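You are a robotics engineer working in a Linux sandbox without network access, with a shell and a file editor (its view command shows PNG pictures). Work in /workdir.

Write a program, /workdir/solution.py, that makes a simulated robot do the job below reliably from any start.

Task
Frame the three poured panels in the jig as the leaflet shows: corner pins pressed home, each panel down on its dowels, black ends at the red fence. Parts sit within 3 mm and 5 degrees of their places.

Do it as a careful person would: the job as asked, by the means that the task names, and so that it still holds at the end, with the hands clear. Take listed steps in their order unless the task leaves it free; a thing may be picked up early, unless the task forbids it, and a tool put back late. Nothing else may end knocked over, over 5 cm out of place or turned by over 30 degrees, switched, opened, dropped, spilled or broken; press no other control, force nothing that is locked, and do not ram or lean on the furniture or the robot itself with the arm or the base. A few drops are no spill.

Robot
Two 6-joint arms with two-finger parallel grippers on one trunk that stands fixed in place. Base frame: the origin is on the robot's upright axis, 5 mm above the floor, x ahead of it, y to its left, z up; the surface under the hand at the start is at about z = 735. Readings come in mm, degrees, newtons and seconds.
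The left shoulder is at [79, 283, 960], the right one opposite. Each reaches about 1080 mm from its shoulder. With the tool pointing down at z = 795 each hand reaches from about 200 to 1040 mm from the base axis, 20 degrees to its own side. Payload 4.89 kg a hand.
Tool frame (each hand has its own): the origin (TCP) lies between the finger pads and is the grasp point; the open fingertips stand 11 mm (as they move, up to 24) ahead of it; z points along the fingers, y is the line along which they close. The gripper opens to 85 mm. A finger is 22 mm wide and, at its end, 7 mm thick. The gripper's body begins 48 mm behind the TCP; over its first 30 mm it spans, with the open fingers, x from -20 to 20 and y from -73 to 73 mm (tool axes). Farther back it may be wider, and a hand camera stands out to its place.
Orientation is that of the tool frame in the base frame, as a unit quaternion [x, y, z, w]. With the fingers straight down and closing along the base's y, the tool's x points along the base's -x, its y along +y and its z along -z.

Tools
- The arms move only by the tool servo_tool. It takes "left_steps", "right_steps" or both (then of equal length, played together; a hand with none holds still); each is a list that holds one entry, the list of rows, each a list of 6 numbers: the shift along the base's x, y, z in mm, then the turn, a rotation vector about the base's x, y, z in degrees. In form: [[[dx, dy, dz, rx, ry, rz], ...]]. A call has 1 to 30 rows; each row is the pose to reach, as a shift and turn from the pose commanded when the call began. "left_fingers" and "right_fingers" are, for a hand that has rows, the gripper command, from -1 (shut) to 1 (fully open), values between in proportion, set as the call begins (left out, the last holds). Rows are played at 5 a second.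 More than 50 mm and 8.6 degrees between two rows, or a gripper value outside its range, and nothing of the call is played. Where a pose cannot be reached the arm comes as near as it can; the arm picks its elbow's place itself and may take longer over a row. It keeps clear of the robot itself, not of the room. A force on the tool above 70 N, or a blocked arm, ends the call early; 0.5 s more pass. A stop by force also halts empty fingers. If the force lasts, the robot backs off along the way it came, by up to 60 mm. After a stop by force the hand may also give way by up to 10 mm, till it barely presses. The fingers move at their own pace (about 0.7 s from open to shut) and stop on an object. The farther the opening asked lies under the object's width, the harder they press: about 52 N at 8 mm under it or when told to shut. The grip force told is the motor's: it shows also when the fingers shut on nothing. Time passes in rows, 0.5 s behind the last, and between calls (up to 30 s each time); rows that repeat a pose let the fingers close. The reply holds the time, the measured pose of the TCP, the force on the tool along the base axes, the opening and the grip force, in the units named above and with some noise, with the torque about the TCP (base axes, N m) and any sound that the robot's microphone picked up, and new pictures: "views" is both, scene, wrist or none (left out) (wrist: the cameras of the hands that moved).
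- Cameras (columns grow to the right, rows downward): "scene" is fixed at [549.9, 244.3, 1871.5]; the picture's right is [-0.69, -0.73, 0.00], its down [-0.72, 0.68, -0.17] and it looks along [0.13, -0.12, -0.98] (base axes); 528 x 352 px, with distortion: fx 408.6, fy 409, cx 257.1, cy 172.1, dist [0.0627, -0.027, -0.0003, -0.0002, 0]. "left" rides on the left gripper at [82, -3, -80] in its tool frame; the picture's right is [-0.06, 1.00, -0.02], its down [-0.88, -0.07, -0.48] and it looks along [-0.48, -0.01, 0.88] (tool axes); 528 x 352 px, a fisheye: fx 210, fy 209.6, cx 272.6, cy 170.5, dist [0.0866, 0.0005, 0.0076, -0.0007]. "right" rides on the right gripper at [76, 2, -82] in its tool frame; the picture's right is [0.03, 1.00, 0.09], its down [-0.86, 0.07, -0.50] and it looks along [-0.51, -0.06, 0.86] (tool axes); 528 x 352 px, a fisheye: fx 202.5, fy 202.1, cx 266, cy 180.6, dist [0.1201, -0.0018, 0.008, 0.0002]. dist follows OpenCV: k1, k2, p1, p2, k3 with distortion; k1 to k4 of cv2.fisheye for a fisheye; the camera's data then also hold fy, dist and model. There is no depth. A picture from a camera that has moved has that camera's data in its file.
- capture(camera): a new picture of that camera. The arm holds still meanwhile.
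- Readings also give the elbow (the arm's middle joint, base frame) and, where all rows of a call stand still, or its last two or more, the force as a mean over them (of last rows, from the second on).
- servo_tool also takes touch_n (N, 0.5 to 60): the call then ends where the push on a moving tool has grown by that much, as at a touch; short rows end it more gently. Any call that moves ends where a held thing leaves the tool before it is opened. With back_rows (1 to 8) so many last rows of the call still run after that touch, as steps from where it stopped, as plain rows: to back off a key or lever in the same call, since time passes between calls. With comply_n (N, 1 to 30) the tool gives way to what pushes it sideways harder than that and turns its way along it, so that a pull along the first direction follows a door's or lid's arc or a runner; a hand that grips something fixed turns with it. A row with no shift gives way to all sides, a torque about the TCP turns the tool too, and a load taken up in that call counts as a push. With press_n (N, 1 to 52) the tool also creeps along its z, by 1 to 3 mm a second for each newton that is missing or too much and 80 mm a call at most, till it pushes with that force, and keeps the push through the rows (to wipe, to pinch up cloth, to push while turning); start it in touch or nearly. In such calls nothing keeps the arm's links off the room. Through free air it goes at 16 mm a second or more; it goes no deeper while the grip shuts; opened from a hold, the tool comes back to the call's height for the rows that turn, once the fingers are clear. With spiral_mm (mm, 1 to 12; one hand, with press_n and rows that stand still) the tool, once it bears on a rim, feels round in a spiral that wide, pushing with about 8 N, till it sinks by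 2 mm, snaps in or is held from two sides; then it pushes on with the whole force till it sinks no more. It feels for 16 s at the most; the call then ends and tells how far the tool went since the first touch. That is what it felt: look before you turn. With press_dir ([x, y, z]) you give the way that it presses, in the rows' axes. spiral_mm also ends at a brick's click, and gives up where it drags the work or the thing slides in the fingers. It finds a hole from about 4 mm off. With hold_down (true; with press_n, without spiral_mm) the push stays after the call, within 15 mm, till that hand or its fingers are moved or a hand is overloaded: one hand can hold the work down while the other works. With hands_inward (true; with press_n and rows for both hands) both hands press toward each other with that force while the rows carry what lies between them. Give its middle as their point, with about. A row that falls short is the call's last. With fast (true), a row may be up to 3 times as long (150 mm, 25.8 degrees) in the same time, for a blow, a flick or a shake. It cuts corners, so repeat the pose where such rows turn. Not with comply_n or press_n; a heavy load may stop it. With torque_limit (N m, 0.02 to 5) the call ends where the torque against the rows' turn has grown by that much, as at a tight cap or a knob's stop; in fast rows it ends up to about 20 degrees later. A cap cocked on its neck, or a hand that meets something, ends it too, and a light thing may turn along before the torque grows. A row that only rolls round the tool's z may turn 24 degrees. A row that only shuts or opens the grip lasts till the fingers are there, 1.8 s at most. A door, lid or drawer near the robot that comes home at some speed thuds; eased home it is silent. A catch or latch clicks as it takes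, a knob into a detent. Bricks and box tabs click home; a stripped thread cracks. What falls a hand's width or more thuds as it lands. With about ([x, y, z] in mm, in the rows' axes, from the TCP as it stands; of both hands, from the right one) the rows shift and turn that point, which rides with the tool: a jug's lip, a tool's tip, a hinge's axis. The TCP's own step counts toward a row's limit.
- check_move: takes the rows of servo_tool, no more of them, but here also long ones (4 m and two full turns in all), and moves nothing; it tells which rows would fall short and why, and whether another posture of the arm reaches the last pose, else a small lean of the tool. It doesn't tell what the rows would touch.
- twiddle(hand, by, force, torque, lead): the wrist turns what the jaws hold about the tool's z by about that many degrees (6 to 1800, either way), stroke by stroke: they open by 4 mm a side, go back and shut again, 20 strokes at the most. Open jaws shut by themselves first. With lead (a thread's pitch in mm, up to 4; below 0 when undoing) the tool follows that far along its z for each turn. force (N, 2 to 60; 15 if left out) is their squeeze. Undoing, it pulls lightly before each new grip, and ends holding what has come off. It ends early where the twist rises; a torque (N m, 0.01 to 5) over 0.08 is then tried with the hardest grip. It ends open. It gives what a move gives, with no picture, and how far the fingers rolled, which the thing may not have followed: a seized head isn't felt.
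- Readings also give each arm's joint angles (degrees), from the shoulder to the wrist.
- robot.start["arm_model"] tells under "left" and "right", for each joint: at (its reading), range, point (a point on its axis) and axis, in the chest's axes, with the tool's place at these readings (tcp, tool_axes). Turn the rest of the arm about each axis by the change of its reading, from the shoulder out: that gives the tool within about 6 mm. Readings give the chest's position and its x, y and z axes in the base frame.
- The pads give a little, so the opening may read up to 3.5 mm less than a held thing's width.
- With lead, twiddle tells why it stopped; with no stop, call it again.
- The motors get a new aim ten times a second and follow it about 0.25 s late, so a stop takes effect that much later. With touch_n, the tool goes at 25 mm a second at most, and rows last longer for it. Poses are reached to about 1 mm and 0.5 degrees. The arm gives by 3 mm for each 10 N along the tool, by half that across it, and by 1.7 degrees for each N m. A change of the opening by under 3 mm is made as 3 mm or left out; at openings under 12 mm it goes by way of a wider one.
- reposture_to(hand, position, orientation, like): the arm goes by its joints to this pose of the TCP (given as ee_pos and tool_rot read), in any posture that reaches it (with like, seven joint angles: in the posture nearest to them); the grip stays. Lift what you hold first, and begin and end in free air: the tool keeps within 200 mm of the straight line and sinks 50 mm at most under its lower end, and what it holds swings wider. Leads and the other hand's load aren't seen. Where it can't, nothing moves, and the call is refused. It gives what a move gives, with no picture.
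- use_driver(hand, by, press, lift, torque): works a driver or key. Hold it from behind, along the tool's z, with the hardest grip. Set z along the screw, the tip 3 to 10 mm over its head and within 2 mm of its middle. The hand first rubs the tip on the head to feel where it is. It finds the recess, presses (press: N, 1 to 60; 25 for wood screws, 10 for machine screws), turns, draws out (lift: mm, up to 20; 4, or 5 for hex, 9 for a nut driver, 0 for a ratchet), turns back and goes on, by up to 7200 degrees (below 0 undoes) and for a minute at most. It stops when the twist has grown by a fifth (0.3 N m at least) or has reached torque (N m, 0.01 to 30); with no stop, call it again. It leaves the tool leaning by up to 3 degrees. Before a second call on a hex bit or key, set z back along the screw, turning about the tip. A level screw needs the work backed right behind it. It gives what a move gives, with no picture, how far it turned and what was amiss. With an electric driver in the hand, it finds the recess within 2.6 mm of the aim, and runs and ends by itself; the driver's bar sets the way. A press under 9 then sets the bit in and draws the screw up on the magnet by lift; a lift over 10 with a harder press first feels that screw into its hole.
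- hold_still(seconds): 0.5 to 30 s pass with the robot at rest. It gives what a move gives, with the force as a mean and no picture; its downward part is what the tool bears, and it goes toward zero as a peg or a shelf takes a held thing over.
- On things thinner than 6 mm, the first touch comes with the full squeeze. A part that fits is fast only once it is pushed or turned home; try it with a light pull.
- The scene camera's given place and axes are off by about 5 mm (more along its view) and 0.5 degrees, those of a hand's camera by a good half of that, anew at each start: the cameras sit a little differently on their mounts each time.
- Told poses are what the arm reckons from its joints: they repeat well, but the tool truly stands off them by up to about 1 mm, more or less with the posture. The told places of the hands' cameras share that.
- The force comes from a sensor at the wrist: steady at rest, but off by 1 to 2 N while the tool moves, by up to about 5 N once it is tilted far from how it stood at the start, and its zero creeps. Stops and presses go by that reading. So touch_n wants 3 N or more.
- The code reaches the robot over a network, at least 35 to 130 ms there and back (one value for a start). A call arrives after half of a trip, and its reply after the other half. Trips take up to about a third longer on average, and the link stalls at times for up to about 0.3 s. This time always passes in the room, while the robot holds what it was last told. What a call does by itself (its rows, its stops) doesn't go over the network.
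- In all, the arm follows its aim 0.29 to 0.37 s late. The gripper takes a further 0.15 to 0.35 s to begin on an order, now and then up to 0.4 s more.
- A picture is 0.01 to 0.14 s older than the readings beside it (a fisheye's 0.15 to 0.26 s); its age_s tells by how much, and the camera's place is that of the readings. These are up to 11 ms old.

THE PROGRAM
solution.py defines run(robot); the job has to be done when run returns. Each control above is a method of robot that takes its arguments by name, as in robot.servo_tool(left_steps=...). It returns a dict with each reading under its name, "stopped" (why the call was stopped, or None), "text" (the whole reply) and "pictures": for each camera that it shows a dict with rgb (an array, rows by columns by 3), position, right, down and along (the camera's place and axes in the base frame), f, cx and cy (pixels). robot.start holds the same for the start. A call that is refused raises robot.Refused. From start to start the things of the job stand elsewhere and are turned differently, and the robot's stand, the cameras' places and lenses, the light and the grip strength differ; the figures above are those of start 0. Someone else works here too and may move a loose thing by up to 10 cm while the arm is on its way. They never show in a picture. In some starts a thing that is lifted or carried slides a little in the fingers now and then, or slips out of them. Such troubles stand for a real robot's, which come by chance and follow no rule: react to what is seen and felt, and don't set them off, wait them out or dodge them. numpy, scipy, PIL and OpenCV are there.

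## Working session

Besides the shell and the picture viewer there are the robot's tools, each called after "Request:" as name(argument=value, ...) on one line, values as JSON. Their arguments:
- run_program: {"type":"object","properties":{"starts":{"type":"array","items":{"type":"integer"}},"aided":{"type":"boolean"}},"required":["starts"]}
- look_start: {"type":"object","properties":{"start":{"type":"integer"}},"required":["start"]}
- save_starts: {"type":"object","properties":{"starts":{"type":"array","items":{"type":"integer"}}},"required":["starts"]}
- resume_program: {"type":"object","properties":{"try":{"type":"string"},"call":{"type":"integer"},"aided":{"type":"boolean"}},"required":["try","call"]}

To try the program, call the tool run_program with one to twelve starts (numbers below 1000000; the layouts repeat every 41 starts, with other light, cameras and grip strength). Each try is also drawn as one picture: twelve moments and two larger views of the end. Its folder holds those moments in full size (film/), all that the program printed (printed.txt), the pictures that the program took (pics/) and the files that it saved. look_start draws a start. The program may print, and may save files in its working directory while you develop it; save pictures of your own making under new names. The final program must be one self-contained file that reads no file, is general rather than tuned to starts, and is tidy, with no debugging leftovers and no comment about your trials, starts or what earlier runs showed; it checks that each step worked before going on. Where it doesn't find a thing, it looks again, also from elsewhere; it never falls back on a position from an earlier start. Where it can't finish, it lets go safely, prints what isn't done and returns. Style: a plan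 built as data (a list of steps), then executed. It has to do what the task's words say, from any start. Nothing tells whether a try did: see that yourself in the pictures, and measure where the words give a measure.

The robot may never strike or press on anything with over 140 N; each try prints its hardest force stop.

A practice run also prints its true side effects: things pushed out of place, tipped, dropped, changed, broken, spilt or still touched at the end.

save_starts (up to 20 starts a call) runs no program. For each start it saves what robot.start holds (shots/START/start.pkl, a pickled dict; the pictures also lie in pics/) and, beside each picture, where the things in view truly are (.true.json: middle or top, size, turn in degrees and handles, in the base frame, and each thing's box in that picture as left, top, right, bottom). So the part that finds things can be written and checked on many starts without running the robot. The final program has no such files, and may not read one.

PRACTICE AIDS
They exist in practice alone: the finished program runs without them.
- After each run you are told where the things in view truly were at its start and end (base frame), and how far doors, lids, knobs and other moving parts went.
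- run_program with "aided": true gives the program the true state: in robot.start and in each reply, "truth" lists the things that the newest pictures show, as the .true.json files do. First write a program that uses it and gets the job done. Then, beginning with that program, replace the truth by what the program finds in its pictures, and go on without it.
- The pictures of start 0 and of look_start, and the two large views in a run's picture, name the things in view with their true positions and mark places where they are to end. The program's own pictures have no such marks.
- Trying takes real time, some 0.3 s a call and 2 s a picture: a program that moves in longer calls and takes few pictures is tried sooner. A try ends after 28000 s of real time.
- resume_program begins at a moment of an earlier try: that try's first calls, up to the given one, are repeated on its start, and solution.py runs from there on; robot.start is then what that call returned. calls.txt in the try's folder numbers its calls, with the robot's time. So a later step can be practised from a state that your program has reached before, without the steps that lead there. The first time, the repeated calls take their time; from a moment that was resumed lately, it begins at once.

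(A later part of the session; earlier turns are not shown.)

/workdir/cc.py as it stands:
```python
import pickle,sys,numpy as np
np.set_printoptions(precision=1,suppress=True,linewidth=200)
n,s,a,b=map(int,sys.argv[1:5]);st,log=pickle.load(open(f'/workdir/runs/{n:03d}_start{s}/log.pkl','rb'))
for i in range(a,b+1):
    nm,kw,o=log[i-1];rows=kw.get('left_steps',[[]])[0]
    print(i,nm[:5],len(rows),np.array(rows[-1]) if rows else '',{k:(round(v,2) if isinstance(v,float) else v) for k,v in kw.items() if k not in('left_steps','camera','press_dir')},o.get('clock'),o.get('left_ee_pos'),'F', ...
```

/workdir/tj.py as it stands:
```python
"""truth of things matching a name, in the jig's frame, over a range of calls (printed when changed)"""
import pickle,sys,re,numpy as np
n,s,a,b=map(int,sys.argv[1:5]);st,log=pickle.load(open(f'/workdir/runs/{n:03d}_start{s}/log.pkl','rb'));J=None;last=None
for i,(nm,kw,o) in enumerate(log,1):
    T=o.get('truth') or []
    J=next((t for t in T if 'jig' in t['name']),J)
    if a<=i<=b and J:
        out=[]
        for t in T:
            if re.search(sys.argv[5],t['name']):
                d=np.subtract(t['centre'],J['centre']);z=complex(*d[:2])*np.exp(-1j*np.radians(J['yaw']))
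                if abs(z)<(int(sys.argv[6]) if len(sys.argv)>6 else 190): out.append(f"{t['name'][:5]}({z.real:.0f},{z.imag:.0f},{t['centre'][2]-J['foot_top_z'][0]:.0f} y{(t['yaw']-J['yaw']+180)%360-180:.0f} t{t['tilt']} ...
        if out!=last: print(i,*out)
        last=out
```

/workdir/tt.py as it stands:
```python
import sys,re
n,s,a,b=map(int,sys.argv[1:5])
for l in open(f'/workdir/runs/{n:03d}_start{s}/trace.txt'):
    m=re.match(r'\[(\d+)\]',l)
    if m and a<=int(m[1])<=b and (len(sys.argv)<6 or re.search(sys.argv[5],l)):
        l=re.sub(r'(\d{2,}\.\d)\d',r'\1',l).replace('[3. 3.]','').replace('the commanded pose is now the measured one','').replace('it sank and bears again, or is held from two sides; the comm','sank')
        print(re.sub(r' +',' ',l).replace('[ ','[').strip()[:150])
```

```bash
cd /workdir && cat src/g_job.py | head -520
```

```text
# ---------------------------------------------------------------- taking parts and seating them

@dataclass(frozen=True)
class Seat:
    """A part's place in the jig, at the kit's nominal size."""
    kind: str
    place: tuple
    yaws: tuple                 # the ways round that the part may go in
    slot: int = None            # a panel's place in the leaflet's order

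    def poses(self, scale):
        upright = turn([0, 90, 0]) if self.kind == "pin" else np.eye(3)
        return [pose(np.multiply(self.place, scale), turn(UP * yaw) @ upright) for yaw in self.yaws]


@dataclass
class Grip:
    pose: np.ndarray            # the tool's pose in the part's frame
    width: float
    cost: float
    final: bool = True          # whether the part can be seated from it, or has to be set down and taken anew
    gap: float = 9.0            # how much wider the fingers are as they come down
    grounded: bool = False      # whether the fingertips feel for the ground first


def finger_pose(corner, yaw, pitch, width):
    """The tool's pose that puts the lowest edge of the fingertips at this corner."""
    axes = tool_axes(yaw, pitch)
    return pose(corner - axes @ (-11 * np.sign(pitch), 0, tip_length(width)), axes)


# Where bars and panels are held: best distance from the middle, place across, fingertips' height, width.
HOLDS = {"long bar": (35, -15.1, 9, 22), "short bar": (15, 0, 7.5, 22), "panel": (0, 0, 6, 50)}


def block_grips(part, scale):
    best, across, height, width = np.multiply(HOLDS[part.kind], scale)
    if part.toppled:
        best, height, width = 0, part.shape.high[2] - 9, 2 * part.shape.high[1]
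    for yaw, ahead, pitch, roll in itertools.product((0, 180), best + 17.5 * scale * np.arange(-7, 5),
                                                     range(-30, 50, 10), (0, 15, -15, 28, -28)):
        if abs(ahead) < part.shape.boxes[0, 1, 0] - 10:
            middle = ahead * level(yaw) + (0, across, height)
            T = finger_pose(-10 * np.sign(pitch) * level(yaw), yaw, pitch, width)
            final = abs(ahead) < 56 * scale and pitch < 35 and not (roll or part.toppled)
            cost = abs(ahead - best) / 2 + abs(pitch - 9) + 3 * abs(roll) + 100 * (not final)
            yield Grip(pose(middle, turn([roll, 0, 0])) @ T, width, cost, final, 9 + abs(roll) / 3)


def pin_grips(part, on_plate):
    """A standing pin is taken from above. A lying one is taken aslant by the top of its head, so that
    it can be turned upright; for that it is first laid on the jig's plate, where there is room.
    One that stands on its head is taken aslant by its shank, to be laid there too."""
    shape, width = part.shape, 2 * part.shape.radius
    levelled = inverse(part.pose) @ flat_pose(part.place, heading(part.pose[:3, 1]) - 90)
    if part.pose[2, 0] < -0.7:
        for yaw, ahead, pitch in itertools.product(range(0, 360, 15), (0, 5, -5), (0, -12, 12)):
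            corner = (1.2 - shape.half_head) * UP + (ahead - 10 * np.sign(pitch)) * level(yaw)
            yield Grip(levelled @ finger_pose(corner, yaw, pitch, width), width, abs(pitch) + abs(ahead))
        return
    if part.pose[2, 0] > 0.7:
        for yaw, pitch in itertools.product(range(0, 360, 15), (45, -45)):
            T = finger_pose(0.6 * shape.half_head * UP - np.sign(pitch) * 9 * level(yaw), yaw, pitch, 2 * shape.shank)
            yield Grip(levelled @ T, 2 * shape.shank, 100, False, 15)
        return
    ground = (1.3 - shape.radius) * UP
    for pitch in (56, 50, 44) if on_plate else ():
        T = finger_pose(ground - (0.7 * shape.half_head, 0, 0), 0, pitch, width)
        yield Grip(levelled @ T, width, 56 - pitch, gap=11, grounded=True)
    for yaw, ahead, pitch in itertools.product(range(0, 360, 15), (0, 4, -4, 8, -8), (0, -15, 15)):
        across = shape.solids @ level(yaw + 90)
        middle = (across.min() + across.max()) / 2 * level(yaw + 90)
        T = finger_pose(ground + middle + (ahead + level(yaw)[0] - 10 * np.sign(pitch)) * level(yaw), yaw, pitch, width)
        askew = (0, 4, 25, 20, 14, 12, 10)[int(abs(wrap(2 * yaw))) // 30]       # square or endwise holds best
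        yield Grip(levelled @ T, np.ptp(across), 100 + askew + abs(ahead) + abs(pitch), False, 8, True)


# Heights of a held part over its seat: below the first it is in, above the second it may ride on a rim,
# and below the third it may merely be a tight fit.
HEIGHTS = {"long bar": (2.3, 0.85, 0), "short bar": (3.6, 2.8, 0), "panel": (3.5, 3.5, 7), "pin": (8.5, 14.2, 14.2)}


class Job(Bench):
    """The handling of the parts."""

    def __init__(self, robot):
        super().__init__(robot)
        self.grip = None            # how the held part is held
        self.source = None          # the tool's pose where it was taken
        self.vacated = []           # places from which parts were taken

    def can_reach(self, T):
        return self.is_free(T) and self.is_free(self.raised(T))

    def can_put(self, T, part, grip):
        proud = 7 if part.kind == "pin" and grip.final else 1.5
        return self.can_reach(T) and self.clearance(shifted(T, proud * UP), grip.width + 4, part) > 0.3

    def goals(self, part, grip, seat):
        """Poses in the jig's frame to bring the part to, the best first: its seat, or else the middle of the plate."""
        def by_ease(goals, grip):
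            return sorted(goals, key=lambda goal: self.strain(self.jig.pose @ goal @ grip.pose))

        if grip.final:
            return by_ease(seat.poses(self.scale), grip)
        if part.toppled:
            return by_ease([inverse(self.jig.pose) @ T for T in self.tipping_poses(part)], grip)
        if part.kind != "pin":
            return by_ease([flat_pose(0 * UP, yaw) for yaw in (0, 180) if part.kind != "panel"], grip)
        aslant = next(pin_grips(Part("pin", part.shape, pose()), True))
        fingers_down = pose(axes=turn([-np.degrees(np.arctan2(grip.pose[1, 2], -grip.pose[2, 2])), 0, 0]))
        goals = [flat_pose(part.shape.radius * UP + 8 * level(yaw), yaw) for yaw in range(0, 360, 15)]
        return [goal @ fingers_down for goal in by_ease(goals, aslant)
                if self.can_put(shifted(self.jig.pose @ goal @ aslant.pose, -5 * UP), part, aslant)]

    def tipping_poses(self, part):
        """Poses over free ground in which a toppled bar leans so far that it falls onto its next face."""
        length, width, height = part.shape.high
        leaning = pose((width + 4 + 12 * (2 * width > height)) * UP, turn([heading((height, 2 * width)) + 13, 0, 0]))
        room = np.array([(x, y, 14) for x in np.linspace(-length, length, 15) for y in (-25, -10, 5)])
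        spots = [flat_pose(place, yaw) for place in (part.place, *self.vacated) for yaw in range(0, 360, 15)]
        return [T @ leaning for T in spots if self.distance(apply(T, room), part).min() > 10]

    def strain(self, T):
        """How near the joints come to their limits at this pose."""
        angles = self.arm.posture(T)[0]
        return (((angles - JOINT_RANGES.mean(1)) / np.ptp(JOINT_RANGES, axis=1)) ** 4).sum()

    def choose(self, part, seat):
        """The best grip that is possible both where the part lies and where it goes, and that goal."""
        grips = pin_grips(part, self.is_on_plate(part.place)) if part.kind == "pin" else block_grips(part, self.scale)

        def cost(grip):
            T = part.pose @ grip.pose
            room = self.clearance(shifted(T, 2 * UP), grip.width + grip.gap, part) if self.can_reach(T) else -np.inf
            if room < -6:
                return np.inf
            fingers = [apply(other.pose, [(0, side * other.width / 2, 20) for side in (-1, 1)])
                       for other in (grip, *part.failed_grips)]
            apart = [min(abs(fingers[0] - other).sum(), abs(fingers[0] - other[::-1]).sum()) for other in fingers[1:]]
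            return (grip.cost + sum(max(0.0, 14 - distance / 2) for distance in apart)
                    + 20 * self.strain(T) + 15 * max(0.0, 2.5 - room))

        for price, grip in sorted(((cost(grip), grip) for grip in grips), key=lambda item: item[0]):
            for goal in self.goals(part, grip, seat) if price < np.inf else ():
                if self.can_put(self.jig.pose @ goal @ grip.pose, part, grip):
                    return grip, goal
        return None, None

    def suits_other_arm(self, part, seat, grip):
        """Whether the idle arm can go on with a part where the working one, with this grip, gets no further."""
        if grip and (grip.final or part.toppled or not self.is_on_plate(part.place)):
            return False
        other = copy.copy(self)
        other.arm = self.idle
        other_grip, _ = other.choose(part, seat)
        return other_grip is not None and (other_grip.final or grip is None)

    def pick(self, part, grip):
        arm, T = self.arm, part.pose @ grip.pose
        trace("pick", part.kind, grip.pose, grip.cost, grip.final)
        part.failed_grips.append(grip)
        self.travel(shifted(T, 22 * UP if part.kind == "pin" else 16 * UP), grip.width + grip.gap)
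        if arm.feel(shifted(T, -4 * UP * grip.grounded), 2.5):
            trace("touched", arm.tool[2, 3] - T[2, 3])
            if arm.tool[2, 3] > T[2, 3] + (4 if grip.grounded else 3):
                raise Setback(f"the fingers met something beside the {part.kind}")
            arm.shift(1.0 * UP)
        arm.fingers(0)
        self.held, self.grip, self.source = part, grip, arm.aim
        self.in_hand = inverse(grip.pose @ pose(apply(inverse(T), arm.tool[:3, 3]) * (1, 0, 1)))
        trace("gripped", arm.opening, grip.width)
        self.check_grip()
        part.failed_grips.pop()
        self.vacated.append(part.place)
        for other in self.parts:
            other.hemmed_in = False

    def check_grip(self):
        width = self.grip.width
        least, most = (width - 3.5, width + 2) if self.grip.final else (3, width + 8)
        if not least < self.arm.opening < most:
            raise Setback(f"the {self.held.kind} is not square between the fingers")

    def carry(self, T):
        """Bring the held part to this pose."""
        self.travel(T @ inverse(self.in_hand))
        self.check_grip()

    def let_go(self):
        arm, part = self.arm, self.held
        part.pose = arm.tool @ self.in_hand
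        arm.fingers(max(arm.opening, self.grip.width) + 8)
        self.held = None
        if part.toppled:            # draw the lower finger out from under it
            arm.shift(-24 * arm.tool[:3, 2], 4)
            part.pose = flat_pose(apply(part.pose, (0, -8, 12)) - 4 * UP, heading(part.pose[:3, 0]))
        arm.shift(24 * UP, 12)

    def set_down(self, T):
        self.carry(shifted(T, 14 * UP))
        self.arm.feel(shifted(self.arm.aim, (-36 if self.held.toppled else -22) * UP))
        if self.held.toppled:
            self.arm.shift(2 * UP)
        self.let_go()

    def measure_in_hand(self, view, search):
        """Find how the held part sits. It may have slid down, but only a panel is wide enough to show how far."""
        part, T = self.held, self.arm.tool @ self.in_hand
        slides = (0, 4, 8) if part.kind == "panel" else (0,)
        spread, scan, least = [search, 0.4, 0.25, 0.5 * len(slides), 0.1, 0.3], (search, 0, 0), 0.35
        if part.kind == "pin":
            spread, scan, least = [0.5, 0.5, 2, 1, 0.1, 3], 0, 0.5
        fits = [fit_pose(part.shape, shifted(T, -slid * UP), [view], spread, scan) for slid in slides]
        found, fit = fits[np.argmax([fit.support - 0.04 * i for i, (_, fit) in enumerate(fits)])]
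        trace("in hand", inverse(T) @ found, [round(float(f.support), 2) for _, f in fits], fit.ends)
        if fit.support > least:
            self.in_hand = inverse(self.arm.tool) @ found

    def take_aim(self, goal, search):
        """Measure the jig and the held part in one picture; gives the tool's pose that seats the part."""
        arm, part = self.arm, self.held
        for _ in range(3):
            self.carry(shifted(self.jig.pose @ goal, (22 if part.kind == "pin" else 15) * self.scale * UP))
            view, part.pose = arm.view(), arm.tool @ self.in_hand
            if self.follow_jig([view]):
                break
        trace("_aim", part.kind, part.pose, self.jig.pose, goal)
        self.measure_in_hand(view, search)
        home = self.jig.pose @ goal
        if part.kind == "pin":
            hole = spot_hole(view, home[:3, 3] - part.shape.half_head * UP, apply(part.pose, part.shape.solids))
            error = (hole - home[:3, 3]) * (1, 1, 0)
            home = shifted(home, error * np.interp(np.linalg.norm(error), (1.5, 2.5), (0.4, 1)))
        return home @ inverse(self.in_hand)

    def twisting(self):
        """Poses that turn the held pin to and fro about its axis, which eases it into a tight hole."""
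        axis = apply(self.arm.tool, self.in_hand[:3, 3])
        strokes = [[flat_pose(axis, side * angle) @ pose(-axis) @ self.arm.aim for angle in (7, 14, 7, 0)]
                   for side in (1, -1)]
        return [T for stroke in strokes if all(map(self.is_free, stroke)) for T in stroke]

    def lower(self, target, seat):
        """Lower the held part into its seat, feeling round if it rides on something; tells whether it is in."""
        arm, (deep_enough, may_ride, may_bind) = self.arm, np.multiply(HEIGHTS[seat.kind], self.scale)

        def height():
            return arm.tool[2, 3] - target[2, 3]

        # A short bar comes down outside the long bars' shoulders and is slid in against them.
        outward = self.jig.pose[:3, 0] * np.sign(seat.place[0]) * (seat.kind == "short bar")
        arm.move(shifted(target, 2.3 * outward + (height() - 2) * UP))
        unloaded = arm.push
        arm.feel(shifted(target, 2.3 * outward - 3 * UP), 1.5)
        trace("lowered", height(), inverse(target) @ arm.tool)
        if height() > may_ride and outward.any():
            arm.shift(0.5 * UP - 3.2 * outward, 1.0)
            arm.feel(shifted(arm.aim, -(height() + 3) * UP), 1.5)
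            trace("slid", height())
        arm.press(10)
        if height() > may_ride:
            arm.ease()
            arm.press(10, spiral_mm=3)
            trace("spiralled", height())
        for force in (13, 16, 24, 36) if seat.kind == "pin" else (20, 30, 42):
            if deep_enough < height() < may_bind:
                arm.press(force, self.twisting() if seat.kind == "pin" else [arm.aim] * 6)
        trace("pressed", height())
        is_in = height() < deep_enough
        arm.ease()
        if is_in and seat.kind == "pin":        # let go at once or under load, it may spring out of a tight hole
            for _ in range(4):
                if arm.push > unloaded + 1.3:
                    arm.shift(1.0 * UP)
                    trace("eased", arm.push, unloaded)
            arm.fingers(self.grip.width + 0.3)
        return is_in

    def insert(self, goal, seat):
        for search in (3, 12):
            if self.lower(self.take_aim(goal, search), seat):
                self.let_go()
                return
            self.arm.shift(8 * UP, 4)
        raise Setback(f"the {seat.kind} does not go into its seat")

    def press_pin(self, place):
        """Press on a pin's head with shut fingers until it snaps; gives how far the head then stands proud."""
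        arm, top = self.arm, place + self.shapes["pin"].half_head * UP
        poses = [finger_pose(top, yaw, pitch, 0) for pitch in (0, 12, 24, 34) for yaw in range(0, 360, 15)]
        home = min(poses, key=lambda T: self.strain(T) + angle_between(T[:3, 2], -UP) + 99 * (not self.can_reach(T)))
        self.travel(shifted(home, 18 * UP), 0)
        if not arm.feel(shifted(home, -3 * UP)) or arm.tool[2, 3] - home[2, 3] > 15.5 * self.scale:
            raise Setback("the pin is not in its hole")
        trace("pin proud", arm.tool[2, 3] - home[2, 3])
        for force in (54, 60):
            arm.feel(shifted(home, -40 * UP), 1.8, force)
            if arm.snaps:
                break
        proud = arm.tool[2, 3] - home[2, 3]
        trace("pin pressed", proud)
        arm.ease(15)
        return proud

    def seat_pose(self, part, seat):
        """The seat's pose, the way round that is nearest to the part's."""
        return min((self.jig.pose @ T for T in seat.poses(self.scale)),
                   key=lambda T: angle_between(T[:3, 0], part.pose[:3, 0]))

    def is_in(self, part, seat):
        """Whether a part, as last measured, lies in the seat; a pin need not be home yet."""
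        home = self.seat_pose(part, seat)
        if part.kind == "pin":
            off = part.place - home[:3, 3]
            return part.pose[2, 0] < -0.7 and np.hypot(*off[:2]) < 4 and off[2] < 10
        ends = np.array([(0.85 * x, 0, 0) for x in (part.shape.low[0], part.shape.high[0])])
        errors = apply(inverse(home) @ part.pose, ends) - ends
        return abs(errors).max() < 2.6 and angle_between(part.pose[:3, 2], UP) < 4 and part.shades[0] <= part.shades[1]

    def inspect(self, part, seat, views):
        """Whether pictures from two sides show a bar or panel down in its seat."""
        home = self.seat_pose(part, seat)
        trace("_inspect", part.kind, home, self.jig.pose, [(p.kind, p.pose) for p in self.seated()])
        pitch, roll = np.degrees(3.5 / part.shape.high[:2])
        guesses = [(0, 0, 0), (7, 0, 0), (3.5, 0, pitch), (3.5, 0, -pitch), (3, roll, 0), (3, -roll, 0)]
        blockers = [other for other in (self.jig, *self.seated()) if other is not part]
        fits = [fit_pose(part.shape, nudged(home, [0, 0, 0, *guess]), views, [3, 3, 1.5, 3, 1.5, 1.5], 3, blockers)
                for guess in guesses]
        part.pose, fit = fits[np.argmax([fit.support - 0.03 * (i > 0) for i, (_, fit) in enumerate(fits)])]
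        trace("inspected", inverse(home) @ part.pose, [round(float(f.support), 2) for _, f in fits])
        if part.kind == "panel":
            part.shades = np.minimum(part.shades, end_shades(part.shape, part.pose, views))
        return fit.support > 0.55 and self.is_in(part, seat)

    def bring(self, seat):
        """Bring the right part into a seat; gives it, and whether it was seen to lie there already."""
        colour = "" if seat.slot is None else self.colours[seat.slot]
        for _ in range(6):
            part = self.fetchable(seat.kind, colour)
            if self.is_in(part, seat):
                return part, True
            grip, goal = self.choose(part, seat)
            if self.suits_other_arm(part, seat, grip):
                self.change_arms()
            elif grip is None:
                part.hemmed_in = True
                raise Setback(f"there is no room to take the {part.kind}")
            elif grip.final:
                self.pick(part, grip)
                self.insert(goal, seat)
                return part, False
            else:
                self.pick(part, grip)
                self.set_down(self.jig.pose @ goal)
        raise Setback(f"no grip was found that seats the {seat.kind}")

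    def fill(self, seat):
        """Fetch the part for a seat, put it in, and check that it is home."""
        if self.arm.side != "left":
            self.change_arms()
        self.arm.snaps = self.idle.snaps = 0
        part, seen = self.bring(seat)
        if seat.kind == "pin":
            part.pose = self.seat_pose(part, seat)
            proud = self.press_pin(part.place)
            is_home = proud < 2.5 if self.arm.snaps else seen and proud < 1
        elif not (is_home := seen):
            views = self.close_views(part)
            self.follow_jig(views)
            is_home = self.inspect(part, seat, views)
        if not is_home:
            raise Setback(f"the {seat.kind} is not down in its seat")
        part.seat = seat

    def check_panels(self):
        """Look at the finished frame, and seat anew any panel that is no longer down."""
        panels = [part for part in self.seated() if part.kind == "panel"]
        views = [self.look(self.jig.place, 200, heading(self.jig.pose[:3, 0]), pitch, 85) for pitch in (-26, 24)]
        self.follow_jig(views)
        for part in panels:
            if not self.inspect(part, part.seat, views):
                part.seat = None
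        for step in PLAN:
            if step.action is Job.fill and all(part.seat != step.arguments[0] for part in self.parts):
                self.fill(*step.arguments)

    def recover(self):
        """After a setback, put back what is still held and lift the hand clear."""
        arm = self.arm
        if self.held:
            arm.fingers(0)
            has_left = np.linalg.norm(arm.tool[:3, 3] - self.source[:3, 3]) > 5
            if arm.opening < 3 and (has_left or self.held.kind != "pin"):
                self.parts.remove(self.held)
                self.lost_at = arm.tool[:3, 3]
            elif has_left:
                self.travel(shifted(self.source, 14 * UP))
                arm.feel(shifted(self.source, -4 * UP))
            self.let_go()
        arm.move(self.raised(arm.aim), 20)

    def withdraw(self):
        """Set down whatever is still held, and take the open hand well clear."""
        if self.held:
            self.arm.feel(shifted(self.arm.aim, (self.table - self.arm.aim[2, 3]) * UP), 4)
            self.let_go()
        if self.jig:
            self.look(self.jig.place, 330, 180, 0, 85)


# ---------------------------------------------------------------- the plan

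@dataclass(frozen=True)
class Step:
    name: str
    action: object
    arguments: tuple = ()
    tries: int = 3


def seating(name, *seat, **options):
    return Step(f"seat the {name}", Job.fill, (Seat(*seat, **options),), tries=12)


PLAN = [
    Step("park the idle arm", Job.park_idle_arm),
    Step("find the jig", Job.find_jig),
    Step("read the leaflet", Job.find_leaflet),
    Step("measure the jig", Job.calibrate),
    Step("take stock of the parts", Job.take_stock),
    seating("long bar at the fence", "long bar", (0, -76.2, 0), (0,)),
    seating("far long bar", "long bar", (0, 76.2, 0), (180,)),
    seating("left short bar", "short bar", (-124, 0, 0), (90, 270)),
    seating("right short bar", "short bar", (124, 0, 0), (90, 270)),
    *(seating(f"{row} {side} pin", "pin", (x, y, 22), range(0, 360, 15))
      for side, x in (("left", -124), ("right", 124)) for row, y in (("near", -91), ("far", 91))),
    *(seating(f"{side} panel", "panel", (x, 0, 7), (90,), slot=slot)
      for slot, (side, x) in enumerate((("left", -70), ("middle", 0), ("right", 70)))),
    Step("check the panels", Job.check_panels),
    Step("withdraw the hand", Job.withdraw),
]


def attempt(job, step):
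    """Do a step, recovering from setbacks and looking afresh if they persist; tells whether it worked."""
    for failures in range(step.tries):
        trace("STEP", step.name)
        try:
            if failures == 6:
                job.start_afresh()
            step.action(job, *step.arguments)
            return True
        except (Setback, job.robot.Refused) as setback:
            print(f"Setback ({step.name}): {setback}")
            trace("SETBACK", setback)
        for _ in range(2):
            try:
                job.recover()
                break
            except (Setback, job.robot.Refused) as setback:
                print(f"Setback while recovering: {setback}")
    return False


def run(robot):
    job = Job(robot)
    for done, step in enumerate(PLAN):
        if not attempt(job, step):
            attempt(job, PLAN[-1])
            print("Not done:", "; ".join(left.name for left in PLAN[done:]))
            return
    print("Done: the frame is pinned and the three panels are seated.")
```

```bash
cd /workdir && cat src/a_geom.py src/e_arm.py && sed -n 1,110p src/c_fit.py
```

```text
"""Frame three poured panels in a jig, as the leaflet beside it shows.

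The job is the list PLAN at the end of this file: find and measure the jig, read the panels' order
off the leaflet, lay the four bars, press the four corner pins home and set the panels on their dowels,
black ends toward the red fence. Things are spotted by their colours and then measured by fitting their
edges in the hand camera's pictures. Each seating is checked by touch and by sight or sound. A step that
fails raises Setback and is tried again, from fresh pictures.
"""

import copy
import itertools
from dataclasses import dataclass, field
from functools import cached_property

import cv2
import numpy as np
from scipy import ndimage
from scipy.spatial.transform import Rotation

UP = np.array([0.0, 0.0, 1.0])


# ---------------------------------------------------------------- poses (4 x 4, mm and degrees)

def unit(v):
    v = np.asarray(v, float)
    return v / np.maximum(np.linalg.norm(v, axis=-1, keepdims=True), 1e-9)


def wrap(angle):
    return (angle + 180.0) % 360.0 - 180.0


def heading(v):
    return np.degrees(np.arctan2(v[1], v[0]))


def level(angle):
    """The level unit vector with this heading."""
    return np.array([np.cos(np.radians(angle)), np.sin(np.radians(angle)), 0.0])


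def angle_between(a, b):
    return np.degrees(np.arccos(np.clip(unit(a) @ unit(b), -1, 1)))


def turn(vector):
    return Rotation.from_rotvec(np.asarray(vector, float), degrees=True).as_matrix()


def turn_of(matrix):
    return Rotation.from_matrix(matrix[:3, :3]).as_rotvec(degrees=True)


def pose(place=(0, 0, 0), axes=np.eye(3)):
    result = np.eye(4)
    result[:3, :3], result[:3, 3] = axes, place
    return result


def flat_pose(place, yaw):
    return pose(place, turn(UP * yaw))


def inverse(T):
    return pose(-T[:3, :3].T @ T[:3, 3], T[:3, :3].T)


def apply(T, points):
    return np.asarray(points, float) @ T[:3, :3].T + T[:3, 3]


def shifted(T, by):
    return pose(T[:3, 3] + by, T[:3, :3])


def swing(a, b):
    """The shortest turn that takes direction a to direction b, as a rotation vector."""
    return unit(np.cross(a, b)) * angle_between(a, b)


def tool_axes(yaw, pitch=0.0):
    """Fingers down, the camera's side toward yaw; a pitch points the fingers toward that side."""
    x = level(yaw)
    return np.column_stack([x, np.cross(-UP, x), -UP]) @ turn([0, pitch, 0])


# ---------------------------------------------------------------- the arms

class Setback(Exception):
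    """Something did not go as meant."""


UPPER_ARM, FOREARM, SIDE_OFFSET, WRIST, HAND = 425.0, 392.0, 134.0, 100.0, 242.0
GIVE = 0.47             # mm for each newton of a press
JOINT_RANGES = np.array([(-120, 120), (-70, 105), (16, 158), (20, 235), (22, 158), (-169, 169)])


def hand_balls(opening):
    """Balls (x, y, z, radius in the tool frame) that cover the fingers, the gripper, its camera and the wrist."""
    tip, half = tip_length(opening), opening / 2
    balls = [(0, 0, -68, 22), (0, 0, -112, 40), (0, 0, -170, 48), (0, 0, -242, 65), (80, 0, -84, 25)]
    for side in (-1, 1):
        balls += [(x, side * (half + 3.5), tip - z, 3.5) for x in (-8, -3, 3, 8) for z in (3.5, 9, 16, 24, 32)]
        balls += [(x, side * (half + 6 + z / 3), tip - z, 4) for x in (-3, 3) for z in (7, 13, 20, 28)]
        balls += [(0, side * (half + 18), tip - 54, 16), (0, side * 52, -66, 22)]
    return np.array(balls, float)


class Arm:
    """One arm: its readings, what it can reach, and moves to poses given in the base frame."""

    def __init__(self, robot, side):
        self.robot, self.side, self.sign = robot, side, 1 if side == "left" else -1
        self.base = np.add(robot.start["chest position"], robot.start["arm_model"][side]["point"][0])
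        self.mount_error, self.is_calibrated = np.eye(4), False
        self.ready = pose((420, self.sign * 420, 1100), tool_axes(-self.sign * 160))
        self.parked = [pose((250, self.sign * 690, 1100), tool_axes(-self.sign * 120)),
                       pose((40, self.sign * 775, 1040), tool_axes(-self.sign * 90))]
        self.snaps = 0
        self.read(robot.start)
        self.aim = self.tool

    def read(self, reply):
        axes = Rotation.from_quat(reply[f"{self.side}_tool_rot"]).as_matrix()
        self.tool, self.opening = pose(reply[f"{self.side}_ee_pos"], axes), reply[f"{self.side}_grip_width"]
        self.push = reply[f"{self.side}_force"][2]
        self.snaps += "snap" in str(reply.get("heard"))

    def view(self, reply=None):
        reply = reply or self.robot.capture(camera=self.side)
        return View(reply["pictures"][self.side], self.tool, self.opening, self.mount_error)

    def posture(self, T):
        """The joint angles for a tool pose, and the place of the forearm's end."""
        x, z = T[:3, 0], T[:3, 2]
        wrist = T[:3, 3] - HAND * z - self.base
        swivel = heading(wrist) + self.sign * np.degrees(np.arcsin(min(SIDE_OFFSET / np.hypot(*wrist[:2]), 1)))
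        ahead, aside = level(swivel), level(swivel + 90)
        link = unit(np.cross(z, aside))
        end = wrist - WRIST * link
        span = (end @ ahead) ** 2 + end[2] ** 2
        elbow = np.arccos(np.clip((span - UPPER_ARM ** 2 - FOREARM ** 2) / (2 * UPPER_ARM * FOREARM), -1, 1))
        shoulder = (np.arctan2(end @ ahead, end[2])
                    - np.arctan2(FOREARM * np.sin(elbow), UPPER_ARM + FOREARM * np.cos(elbow)))
        angles = np.degrees([shoulder, elbow, shoulder + elbow + np.arctan2(link[2], link @ ahead),
                             np.pi / 2 + self.sign * np.arcsin(z @ aside),
                             self.sign * np.arctan2(x @ np.cross(z, link), -x @ link)])
        return np.array([-self.sign * swivel, *angles]), self.base + end

    def reaches(self, T):
        angles, _ = self.posture(T)
        wrist = T[:3, 3] - HAND * T[:3, 2]
        return ((angles > JOINT_RANGES[:, 0]).all() and (angles < JOINT_RANGES[:, 1]).all()
                and np.hypot(*(wrist - self.base)[:2]) > 265 and wrist[0] > 150 and np.hypot(*wrist[:2]) > 260)

    def line(self, start, goal, step=45.0, bulge=(0, 0, 0), steady=False):
        """Poses from start to goal, rolling the way round that the wrist's range allows.

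        On a steady line the tool's lean turns along with the roll, so that a load stays level."""
        leans = [swing(-UP, T[:3, 2]) for T in (start, goal)]
        yaws = [heading(turn(-lean) @ T[:3, 0]) for lean, T in zip(leans, (start, goal))]
        change = self.posture(goal)[0] - self.posture(start)[0]
        roll = self.sign * (change[5] - change[0])
        roll += wrap(yaws[1] - yaws[0] - roll)
        way, bulge, veer = goal[:3, 3] - start[:3, 3], np.asarray(bulge, float), roll * steady * UP
        tilt = turn(-veer) @ leans[1] - leans[0]
        count = int(np.ceil(max((np.linalg.norm(way) + np.pi * np.linalg.norm(bulge)) / step,
                                (abs(roll) + np.linalg.norm(tilt)) / 8, 1)))
        return [pose(start[:3, 3] + t * way + np.sin(np.pi * t) * bulge,
                     turn(turn(t * veer) @ (leans[0] + t * tilt)) @ tool_axes(yaws[0] + t * roll))
                for t in np.arange(1, count + 1) / count]

    def steps(self, poses):
        rows = [np.r_[T[:3, 3] - self.aim[:3, 3], turn_of(T @ inverse(self.aim))].tolist() for T in poses]
        return {f"{self.side}_steps": [rows]}

    def meets_robot(self, poses):
        """Whether the other arm or the trunk is in the way of these poses."""
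        some = [poses[i] for i in np.linspace(0, len(poses) - 1, 15).round().astype(int)]
        return "would meet" in self.robot.check_move(**self.steps(some))["text"]

    def play(self, poses, opening=None, **options):
        """Play the poses as rows; returns why the arm stopped early, if it did."""
        if opening is not None:
            options[f"{self.side}_fingers"] = float(np.clip(opening / 42.5 - 1, -1, 1))
        for first in range(0, len(poses), 30):
            batch = poses[first:first + 30]
            reply = self.robot.servo_tool(**self.steps(batch), **options)
            self.read(reply)
            self.aim = batch[-1]
            if reply["stopped"] or np.linalg.norm(self.tool[:3, 3] - self.aim[:3, 3]) > 9:
                self.aim = self.tool
                return reply["stopped"] or "the arm fell short"
        return None

    def follow(self, poses, opening=None):
        """Move through free air, and let the pose reached correct the idea of what was commanded."""
        stopped = self.play(poses, opening)
        if stopped:
            raise Setback(stopped)
        error = inverse(self.aim) @ self.tool
        share = 0.35 if np.linalg.norm(error[:3, 3]) < 1.3 else 1.0
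        self.aim = self.aim @ pose(share * error[:3, 3], turn(share * turn_of(error)))

    def move(self, goal, step=45.0, opening=None):
        self.follow(self.line(self.aim, goal, step), opening)

    def shift(self, by, step=20.0):
        self.move(shifted(self.aim, by), step)

    def fingers(self, opening):
        self.play([self.aim], opening)

    def feel(self, goal, step=2.0, force=3.5):
        """Move straight toward the goal until something is touched; tells whether it was."""
        start, way = self.aim, unit(goal[:3, 3] - self.aim[:3, 3])
        stopped = self.play(self.line(start, goal, step), touch_n=force)
        if stopped and "force on the tool" not in stopped:
            raise Setback(stopped)
        if stopped:
            self.aim = shifted(start, way * (way @ (self.tool[:3, 3] - start[:3, 3])))
        return bool(stopped)

    def press(self, force, poses=(), **options):
        """Press straight down, through these poses. The arm gives, so its aim then lies deeper than the tool."""
        self.play(poses or [self.aim] * 4, press_n=force, press_dir=[0, 0, -1], **options)
        self.aim = shifted(self.tool, -UP * GIVE * max(self.push, 0))
        trace("press", force, options, self.tool[:3, 3], self.push, f"snaps {self.snaps}")

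    def ease(self, by=0.0):
        """Take the push off, and rise by so much."""
        self.move(shifted(self.tool, UP * by), 10)


# ---------------------------------------------------------------- the kit's shapes, fitted to edges

TOP, FOOT, RIM = range(3)


def mirrored(low, high, axes="x"):
    """A box and its mirror images."""
    signs = itertools.product(*[(1, -1) if axis in axes else (1,) for axis in "xyz"])
    return [(np.multiply(low, sign), np.multiply(high, sign)) for sign in signs]


class Shape:
    """A part made of boxes and drilled holes, with points along its level edges."""

    def __init__(self, boxes, holes=(), scale=1.0):
        self.boxes = np.sort(np.array(boxes, float), axis=1) * scale
        self.holes = np.array(holes, float).reshape(-1, 3) * scale
        self.low, self.high = self.boxes[:, 0].min(0), self.boxes[:, 1].max(0)
        rows = [(*(hole + HOLE_RADIUS * scale * level(a)), *level(a), RIM, 0)
                for hole in self.holes for a in range(0, 360, 30)]
        for (low, high), axis, side in itertools.product(self.boxes, (0, 1), (-1, 1)):
            outward, along = np.eye(3)[axis] * side, np.eye(3)[1 - axis]
            for t in np.linspace(low @ along + 2.5, high @ along - 2.5, max(2, int((high - low) @ along / 4))):
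                point = t * along + abs(outward) * (high if side > 0 else low)
                for kind, z, rise in ((TOP, high[2], low[2] - high[2]), (FOOT, low[2], high[2] - low[2])):
                    if self.distance(point + 0.3 * outward + (z + 0.3 * np.sign(rise)) * UP) > 0.1:
                        rows.append((*(point + (z - BEVEL * (kind == TOP)) * UP), *outward, kind, rise))
        rows = np.array(rows)
        self.points, self.outward, self.kind, self.rise = rows[:, :3], rows[:, 3:6], rows[:, 6], rows[:, 7]

    def distance(self, points):
        """Distance of points from the part; below zero inside it."""
        points = np.asarray(points)[..., None, :]
        beyond = np.maximum(self.boxes[:, 0] - points, points - self.boxes[:, 1])
        return (np.linalg.norm(np.maximum(beyond, 0), axis=-1) + np.minimum(beyond.max(-1), 0)).min(-1)

    def covers(self, x, y):
        return np.any([(x > low[0]) & (x <= high[0]) & (y > low[1]) & (y <= high[1]) for low, high in self.boxes], 0)

    def outline(self, eye, pixel):
        """Edge points in sight of the eye, the ways outward and along, and how brightness changes outward.

        Light comes from above, so sides and holes are darker than tops and than the ground."""
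        sight = eye - self.points
        facing = (sight * self.outward).sum(1)
        narrow = abs(self.rise) * facing / (sight ** 2).sum(1) < 4 * pixel
        keep = np.where(facing > 0, ~((self.kind == TOP) & narrow), self.kind != FOOT)
        keep &= ~ray_hits(self.points + 0.3 * self.outward + (0.3 + BEVEL) * UP, eye, self.boxes)
        rising = np.where(self.kind == TOP, -1.0 * (facing > 0), 1.0)
        return self.points[keep], self.outward[keep], np.cross(UP, self.outward[keep]), rising[keep]


# The kit at its nominal size; the actual size is measured on the jig. The jig's origin is the middle
# of its plate's top, with the red fence toward -y. A part's origin is the middle of its underside,
# with x along it; a long bar's ledge lies toward +y, a panel's black end toward -x.
BEVEL, HOLE_RADIUS = 0.5, 2.9
KIT = {
    "jig": dict(boxes=[((-149, -116, -12.3), (149, 116, 0)), ((-60, -113.8, 0), (60, -102.8, 6)),
                       *mirrored((96, 102.8, 0), (146.7, 113.8, 6), "xy"),
                       *mirrored((136, 62.8, 0), (146.7, 102.8, 6), "xy"),
                       *mirrored((70.3, 38.5, 0), (100.3, 49.6, 5.8), "xy")]),
    "long bar": dict(boxes=[((-112.3, -26, 0), (112.3, -4.2, 18)), ((-111, -4.2, 0), (111, 26.3, 7)),
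                            *mirrored((112.3, -26, 0), (135, -4.2, 9))],
                     holes=[(-124, -15, 8.5), (124, -15, 8.5)]),
    "short bar": dict(boxes=[((-79.5, -10.9, 0), (79.5, 10.9, 18)), *mirrored((79.5, -10.9, 9), (102, 10.9, 18))],
                      holes=[(-91, 0, 17.5), (91, 0, 17.5)]),
    "bar on its side": dict(boxes=[((-79.5, -9, 0), (79.5, 9, 21.8)), *mirrored((79.5, 0, 0), (102, 9, 21.8))]),
    "bar on its back": dict(boxes=[((-79.5, -10.9, 0), (79.5, 10.9, 18)), *mirrored((79.5, -10.9, 0), (102, 10.9, 9))],
                            holes=[(-91, 0, 8.5), (91, 0, 8.5)]),
    "panel": dict(boxes=[((-70, -25, 0), (70, 25, 18))]),
    "board": dict(boxes=[((-130, -150, 0), (130, 150, 6)), ((-103, -133, 6), (103, -107, 25))],
                  holes=[(x, -120, 24.5) for x in (-90, -30, 30, 90)]),
}


class PinShape:
    """A corner pin: its origin is the middle of its head, and x runs toward its tip."""

    def __init__(self, scale):
        self.half_head, self.radius, self.tip, self.shank = np.array([4.2, 6.5, 19.8, 2.7]) * scale
        self.low = np.array([-self.half_head, -self.radius, -self.radius])
        self.high = np.array([self.tip, self.radius, self.radius])
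        self.boxes = np.array([[self.low, -self.low],
                               [(0, -self.shank, -self.shank), (self.tip, self.shank, self.shank)]])
        self.solids = np.array([[(x, *(high[1] * level(angle)[:2])) for x in (low[0], high[0])
                                 for angle in range(0, 360, 20)] for low, high in self.boxes])

    def distance(self, points):
        x, r = points[..., 0], np.hypot(points[..., 1], points[..., 2])
        return np.minimum(np.maximum(abs(x) - self.half_head, r - self.radius),
                          np.maximum(np.maximum(x - self.tip, -x), r - self.shank))

    def outline(self, eye, pixel):
        """As Shape.outline: the pin's silhouette against the lighter ground."""
        axis, sight = np.eye(3)[0], unit(eye)
        side = unit(np.cross(axis, sight))
        rows = [(x * axis + sign * r * side, sign * side, axis) for sign in (-1, 1)
                for r, stretch in ((self.radius, np.linspace(-0.7, 0.7, 6) * self.half_head),
                                   (self.shank, np.linspace(0.4, 0.9, 10) * self.tip)) for x in stretch]
        for x, r, end in ((-self.half_head, self.radius, -1), (self.half_head, self.radius, 1),
                          (self.tip, self.shank - 0.5, 1)):
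            for angle in np.arange(0, 2 * np.pi, 1 / r):
                radial = np.array([0, np.cos(angle), np.sin(angle)])
                if (radial @ sight) * end * (eye[0] - x) < 0 and abs(radial @ side) < 0.85:
                    rows.append((x * axis + r * radial, unit(radial + end * axis), np.cross(axis, radial)))
        points, outward, along = (np.array(column) for column in zip(*rows))
        beside = (points + 1.5 * outward)[:, None] + np.arange(-20, 20, 1.5)[:, None] * unit(eye - points)[:, None]
        keep = self.distance(beside).min(1) > 0.3
```

```bash
cd /workdir && cat final.py build.sh hook.py ed.py ok.py; python tt.py 032 5344 315 340 | cut -c1-220; python cc.py 032 5344 325 338 | cut -c1-260
```

```text
import glob,re,ast
s=''.join(open(f).read() for f in sorted(glob.glob('/workdir/src/[a-z]_*.py')))
s=''.join(l for l in s.splitlines(True) if not l.strip().startswith('trace('))
assert 'trace' not in s;t=ast.parse(s);open('/workdir/solution.py','w').write(s)
for i,l in enumerate(s.splitlines(),1):
    if len(l)>120 or l!=l.rstrip(): print('LONG',i,len(l),l.strip()[:60])
for f in ast.walk(t):
    if isinstance(f,ast.FunctionDef):
        N=[n for n in ast.walk(f) if isinstance(n,ast.Name)];used={n.id for n in N if isinstance(n.ctx,ast.Load)}
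        un={n.id for n in N if isinstance(n.ctx,ast.Store)}|{a.arg for a in f.args.args}
        if un-used-{'_','self'}: print('UNUSED',f.name,un-used-{'_','self'})
for name in set(re.findall(r'(?:def |class |^|self\.)([A-Za-z_]\w+)',s,re.M)):
    if len(re.findall(r'\b'+name+r'\b',s))<2: print('ONCE',name,end='; ')
print(len(s.splitlines()),'lines')
cd /workdir; cat src/*.py hook.py > solution.py; python3 -c "import ast;ast.parse(open('solution.py').read())"


import pickle, time, zlib
np.set_printoptions(precision=2, suppress=True, linewidth=200)
LOG = []
RAW = []
def trace(*a):
    RAW.append((len(LOG), *[x if not isinstance(x, Exception) else str(x) for x in a]))
    if a[0].startswith("_"): return
    def f(x):
        if isinstance(x, np.ndarray) and x.shape == (4, 4):
            return np.r_[x[:3, 3], Rotation.from_matrix(x[:3, :3]).as_euler('ZYX', degrees=True)]
        return round(float(x), 3) if isinstance(x, (float, np.floating)) else x
    import warnings
    with warnings.catch_warnings():
        warnings.simplefilter('ignore'); TRACE.append(' '.join(map(str, [f'[{len(LOG)}]', *map(f, a)])))
TRACE = []
class Logged:
    def __init__(s, robot): s.r = robot; s.start = robot.start; s.Refused = robot.Refused
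    def __getattr__(s, name):
        def call(**kw):
            o = getattr(s.r, name)(**kw); LOG.append((name, kw, dict(o))); return o
        return call
_run = run
def run(robot):
    t = time.time(); c = time.process_time()
    try: _run(Logged(robot))
    finally:
        trace('real', time.time() - t, 'cpu', time.process_time() - c)
        open('trace.txt', 'w').write('\n'.join(TRACE) + '\n')
        for _, _, o in LOG:
            o['pictures'] = {k: {a: b for a, b in p.items() if a != 'rgb'} for k, p in (o.get('pictures') or {}).items()}
        pickle.dump(RAW, open('raw.pkl', 'wb'))
        pickle.dump((dict(robot.start), LOG), open('log.pkl', 'wb'))
def sub(f,a,b):
    f='/workdir/src/'+f;s=open(f).read()
    assert s.count(a)==1,(f,s.count(a),a[:60]);open(f,'w').write(s.replace(a,b))
def between(f,a,b,new):
    f='/workdir/src/'+f;s=open(f).read()
    assert s.count(a)==1,(f,s.count(a),a[:60]);i=s.index(a);j=s.index(b,i+1) if b else len(s)
    open(f,'w').write(s[:i]+new+s[j:])
"""truth-based verdict for aided runs"""
import pickle,sys,glob,re,numpy as np
for d in sorted(glob.glob(f'/workdir/runs/{int(sys.argv[1]):03d}_start*'),key=lambda d:int(d.split('start')[1])):
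    try: st,log=pickle.load(open(d+'/log.pkl','rb'))
    except Exception as e: print(d,e);continue
    T=[o['truth'] for _,_,o in log if o.get('truth')][-1];clock=[o['clock'] for _,_,o in log if o.get('clock')][-1]
    J=next((t for t in T if 'jig' in t['name']),None)
    if not J: print(d,'no jig');continue
    sc=J['size'][0]/298;bad=[];n=0;worst=0;order=[]
    W={'long':[(0,-76.2,21.3,0),(0,76.2,21.3,180)],'short':[(x,0,21.3,y) for x in(-124,124) for y in (90,270)],'poured':[(x,0,28.3,0) for x in(-70,0,70)],'corner':[(x,y,26.3,None) for x in(-124,124) for y in(-91,91)]}
    for t in T:
        for k,w in W.items():
            if k in t['name']:
                dd=np.subtract(t['centre'],J['centre']);z=complex(*dd[:2])*np.exp(-1j*np.radians(J['yaw']));p=np.array([z.real,z.imag,t['centre'][2]-J['foot_top_z'][0]])
                if abs(z)>200: continue
                e=min((np.linalg.norm(p-np.array(q[:3])*sc)+99*(q[3] is not None and abs((t['yaw']-J['yaw']-q[3]+180)%360-180)>4)) for q in w);n+=1;worst=max(worst,e)
                if k=='poured': order.append((p[0],t['name'].split()[0]))
                if e>2.6 or t['tilt']>3: bad.append((t['name'],p.round(0).tolist(),t['tilt']))
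    P=open(d+'/printed.txt').read().strip().split('\n')
    print(d.split('start')[1],'OK ' if n==11 and not bad else 'BAD',n,f'worst {worst:.1f} t {clock:.0f} calls {len(log)}',*[c for _,c in sorted(order)],bad or '',P[-1][:60] if not P[-1].startswith('Done') else '')
[316] examined pin [631.5 83.7 760.9 -130. 10. 0. ] 0.789
[316] pick pin [-2.29 8.02 19.2 -45. 0. 180. ] 128 False
[319] touched 6.16
[319] SETBACK the fingers met something beside the pin
[320] STEP seat the near left pin
[326] examined pin [631.2 84.1 761.2 -125. 12. 0. ] 0.775
[326] pick pin [1.13 9.31 19.2 -60. 0. 180. ] 122 False
[329] touched -2.199
[331] gripped 15.6 24.61
325 servo 10 [ 49.3 -29.1 -27.8  25.3  43.1  -0. ] {'left_fingers': -0.06} 535.2 [709.4, 37.9, 822.5] F [0.0, 0.6, 0.7] M [-0.1, -0.04, 0.01] 40.3   
326 captu 0  {} None None F None M None None   
327 check 15 [-71.4  40.1 -21.   -9.4 -29.7  24.8] {} None None F None M None None   
328 servo 11 [-71.4  40.1 -21.   -9.4 -29.7  24.8] {'left_fingers': -0.23} 539.3 [638.1, 77.5, 802.0] F [-0.2, -0.7, 0.5] M [0.09, -0.01, 0.01] 32.4   
329 servo 11 [  0.    0.1 -26.1   0.    0.    0. ] {'touch_n': 3.5} 542.4 [637.9, 77.4, 777.6] F [0.3, -1.1, 1.2] M [-0.04, -0.03, 0.01] 32.4  stopped in row 11 (left hand): the force on the tool changed by as muc 
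330 servo 1 [ 0.  0.  1.  0.  0. -0.] {} 543.4 [637.9, 77.6, 778.5] F [0.2, -0.4, 0.1] M [0.01, 0.02, 0.0] 32.4   
331 servo 1 [0. 0. 0. 0. 0. 0.] {'left_fingers': -1.0} 544.9 [638.2, 76.0, 779.3] F [1.0, -4.5, 0.6] M [-0.26, 0.01, -0.21] 15.6   
332 check 15 [ 92.5 -41.3   8.3   0.   -0.    0.1] {} None None F None M None None   
333 servo 10 [ 92.5 -41.3   8.3   0.   -0.    0.1] {} 547.6 [730.5, 36.6, 786.6] F [-0.2, 0.8, 1.0] M [-0.02, 0.0, 0.02] 14.4   
334 servo 11 [  0.   0. -22.   0.   0.   0.] {'touch_n': 3.5} 549.0 [730.3, 36.9, 785.6] F [0.0, 0.5, 0.8] M [0.04, 0.02, 0.02] 14.4  stopped in row 4 (left hand): the force on the tool changed by as much 
335 servo 1 [0. 0. 0. 0. 0. 0.] {'left_fingers': -0.23} 550.5 [730.2, 36.8, 785.9] F [-0.1, -0.1, 0.4] M [0.01, -0.02, 0.02] 32.4   
336 servo 2 [ 0.  0. 24.  0.  0.  0.] {} 551.6 [730.2, 36.7, 809.5] F [0.1, -0.1, -0.1] M [0.02, 0.01, -0.02] 32.4   
337 check 15 [ 21.8  -9.9  47.7  -5.6 -18.3 -24.4] {} None None F None M None None   
338 servo 9 [ 21.8  -9.9  47.7  -5.6 -18.3 -24.4] {'left_fingers': -0.06} 554.2 [751.7, 27.0, 858.1] F [-0.7, -0.6, -0.1] M [0.04, -0.11, 0.08] 40.3   
```

```bash
cd /workdir && python tt.py 032 5344 240 345 | cut -c1-200; python tj.py 032 5344 300 345 'pin|long' | cut -c1-200 | head -50
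```

```text
[241] examined short bar [962.1 247.1 742.8 -90.3 -0.2 -1.62] 0.991
[241] pick short bar [2.09 0. 33.5 0. -30. 180. ] 21.0 True
[245] gripped 21.6 21.35
[249] jig [1.18 -0.12 0.06 0.01 -0. -0. ] 0.891 0.67
[249] in hand [2.21 -0.23 -0.08 -0.03 0.03 0. ] [0.64] 0.909
[251] lowered 10.98 [5.55 2.9 -9.48 0.34 -0.73 -0.15]
[253] slid 9.088
[254] press 10 {} [805.7 -43.1 789. ] 9.2 snaps 0
[256] press 10 {'spiral_mm': 3} [806.9 -42. 784.2] 1.0 snaps 0
[256] spiralled 3.088
[256] pressed 3.088
[265] jig [-0.67 -0.42 0.51 0.15 0. -0. ] 0.856 0.823
[265] inspected [-0.64 0.19 0.48 -0.1 -0.12 0.49] [0.95, 0.95, 0.96, 0.95, 0.44, 0.52]
[265] STEP seat the near left pin
[271] found pin [373.8 -109.7 748.1 0. 0. 0. ] True False
[271] found pin [565.8 -49.7 748.1 0. 0. 0. ] True False
[271] found pin [393.8 -57.7 748.1 0. 0. 0. ] True False
[271] found pin [479.8 -161.7 748.1 0. 0. 0. ] True False
[271] board [537.2 -208.8 736.1 -128.8 -0. 0. ] 0.773 [0.0, 0.77, 0.0, 0.77]
[277] examined pin [570.0 -48.8 742.1 -170. 10. 0. ] 0.789
[277] board [537.9 -208.5 736.1 -128.7 -0. 0. ] 0.654 [0.65]
[277] pick pin [-7. 0. 19.2 0. 0. 180. ] 108 False
[280] touched -1.64
[282] gripped 12.5 12.69
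[293] jig [-0.48 0.22 0.51 -0.17 -0. 0. ] 0.846 0.816
[293] examined pin [723.9 42.3 752.8 -125. 8. 0. ] 0.756
[293] settled [723.4 42.7 754.6 -123.2 13.7 0.41] [0.7, 0.9]
[293] pick pin [-20.5 0.12 13.1 0.95 -69.7 178.8] 0 True
[296] touched -2.272
[298] gripped 12.5 12.69
[300] SETBACK stopped in row 13 (left hand): the held thing left the tool;
[304] STEP seat the near left pin
[310] found pin [629.5 81.3 760.1 0. 0. 0. ] True False
[310] found pin [513.5 -52.7 760.1 0. 0. 0. ] True False
[310] board [720.7 43.6 736.1 40.1 -0. 0. ] 0.0 [0.0, 0.0, 0.0, 0.0]
[316] examined pin [631.5 83.7 760.9 -130. 10. 0. ] 0.789
[316] pick pin [-2.29 8.02 19.2 -45. 0. 180. ] 128 False
[319] touched 6.16
[319] SETBACK the fingers met something beside the pin
[320] STEP seat the near left pin
[326] examined pin [631.2 84.1 761.2 -125. 12. 0. ] 0.775
[326] pick pin [1.13 9.31 19.2 -60. 0. 180. ] 122 False
[329] touched -2.199
[331] gripped 15.6 24.61
[342] jig [-0.67 7.27 -1.27 -0.18 0. -0. ] 0.168 0.086
[345] jig again [-1.35 26. 0.1 -0.24 -0. -0. ] 0.484 0.38
[345] examined pin [731.7 23.6 748.8 0. -90. 0. ] 0.109
300 long (-0,73,21 y-180 t0) long (0,-75,21 y0 t0) corne(-87,-59,24 y-175 t75)
301 long (-0,73,21 y-180 t0) long (0,-75,21 y0 t0) corne(-87,-59,24 y-176 t75)
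331 long (-1,74,21 y-180 t0) long (-1,-74,21 y0 t0) corne(-79,-66,24 y171 t73)
333 long (-0,75,21 y-180 t0) long (88,-28,31 y16 t4) corne(8,-43,31 y168 t69)
334 long (-0,75,21 y-180 t0) long (88,-28,30 y15 t4) corne(8,-43,30 y168 t69)
335 long (-0,75,21 y-180 t0) long (92,-38,29 y12 t9) corne(-26,-63,25 y-73 t159)
```

```bash
cd /workdir && cat pp.py; ls runs/032_start5344/pics | head -5; ls runs/032_start5344/pics | wc -l; grep -n "capture" runs/032_start5344/calls.txt | awk -F: '$1>300 && $1<350' | cut -c1-150
```

```text
from dev import *
n,s=map(int,sys.argv[1:3]);V=views(n,s);ims=[]
for k in map(int,sys.argv[3:]):
    k=max(j for j in V if j<=k);im=V[k].raw[10:300,90:440].copy();cv2.putText(im,str(k),(3,15),0,0.5,(0,255,255));ims.append(im)
while len(ims)>4 and len(ims)%4: ims.append(ims[0]*0)
cv2.imwrite('o.png',np.vstack([np.hstack(ims[i:i+4]) for i in range(0,len(ims),4)]))
000_left.json
000_left.png
000_right.json
000_right.png
000_scene.json
338
307:307 512.6 s capture
310:310 514.6 s capture
313:313 518.9 s capture
316:316 521.8 s capture
323:323 532.5 s capture
326:326 535.3 s capture
339:339 554.2 s capture
342:342 556.5 s capture
345:345 559.6 s capture
348:348 565.9 s capture
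```

```bash
cd /workdir && python pp.py 32 5344 313 316 323 326 && python - <<'E'
import cv2
im=cv2.imread('o.png');h,w=im.shape[:2]
ims=[im[60:230,i*350+90:i*350+270] for i in range(4)]
import numpy as np
cv2.imwrite('o.png',cv2.resize(np.hstack(ims),None,fx=2.2,fy=2.2,interpolation=cv2.INTER_CUBIC))
E
```

```text
(no output)
```

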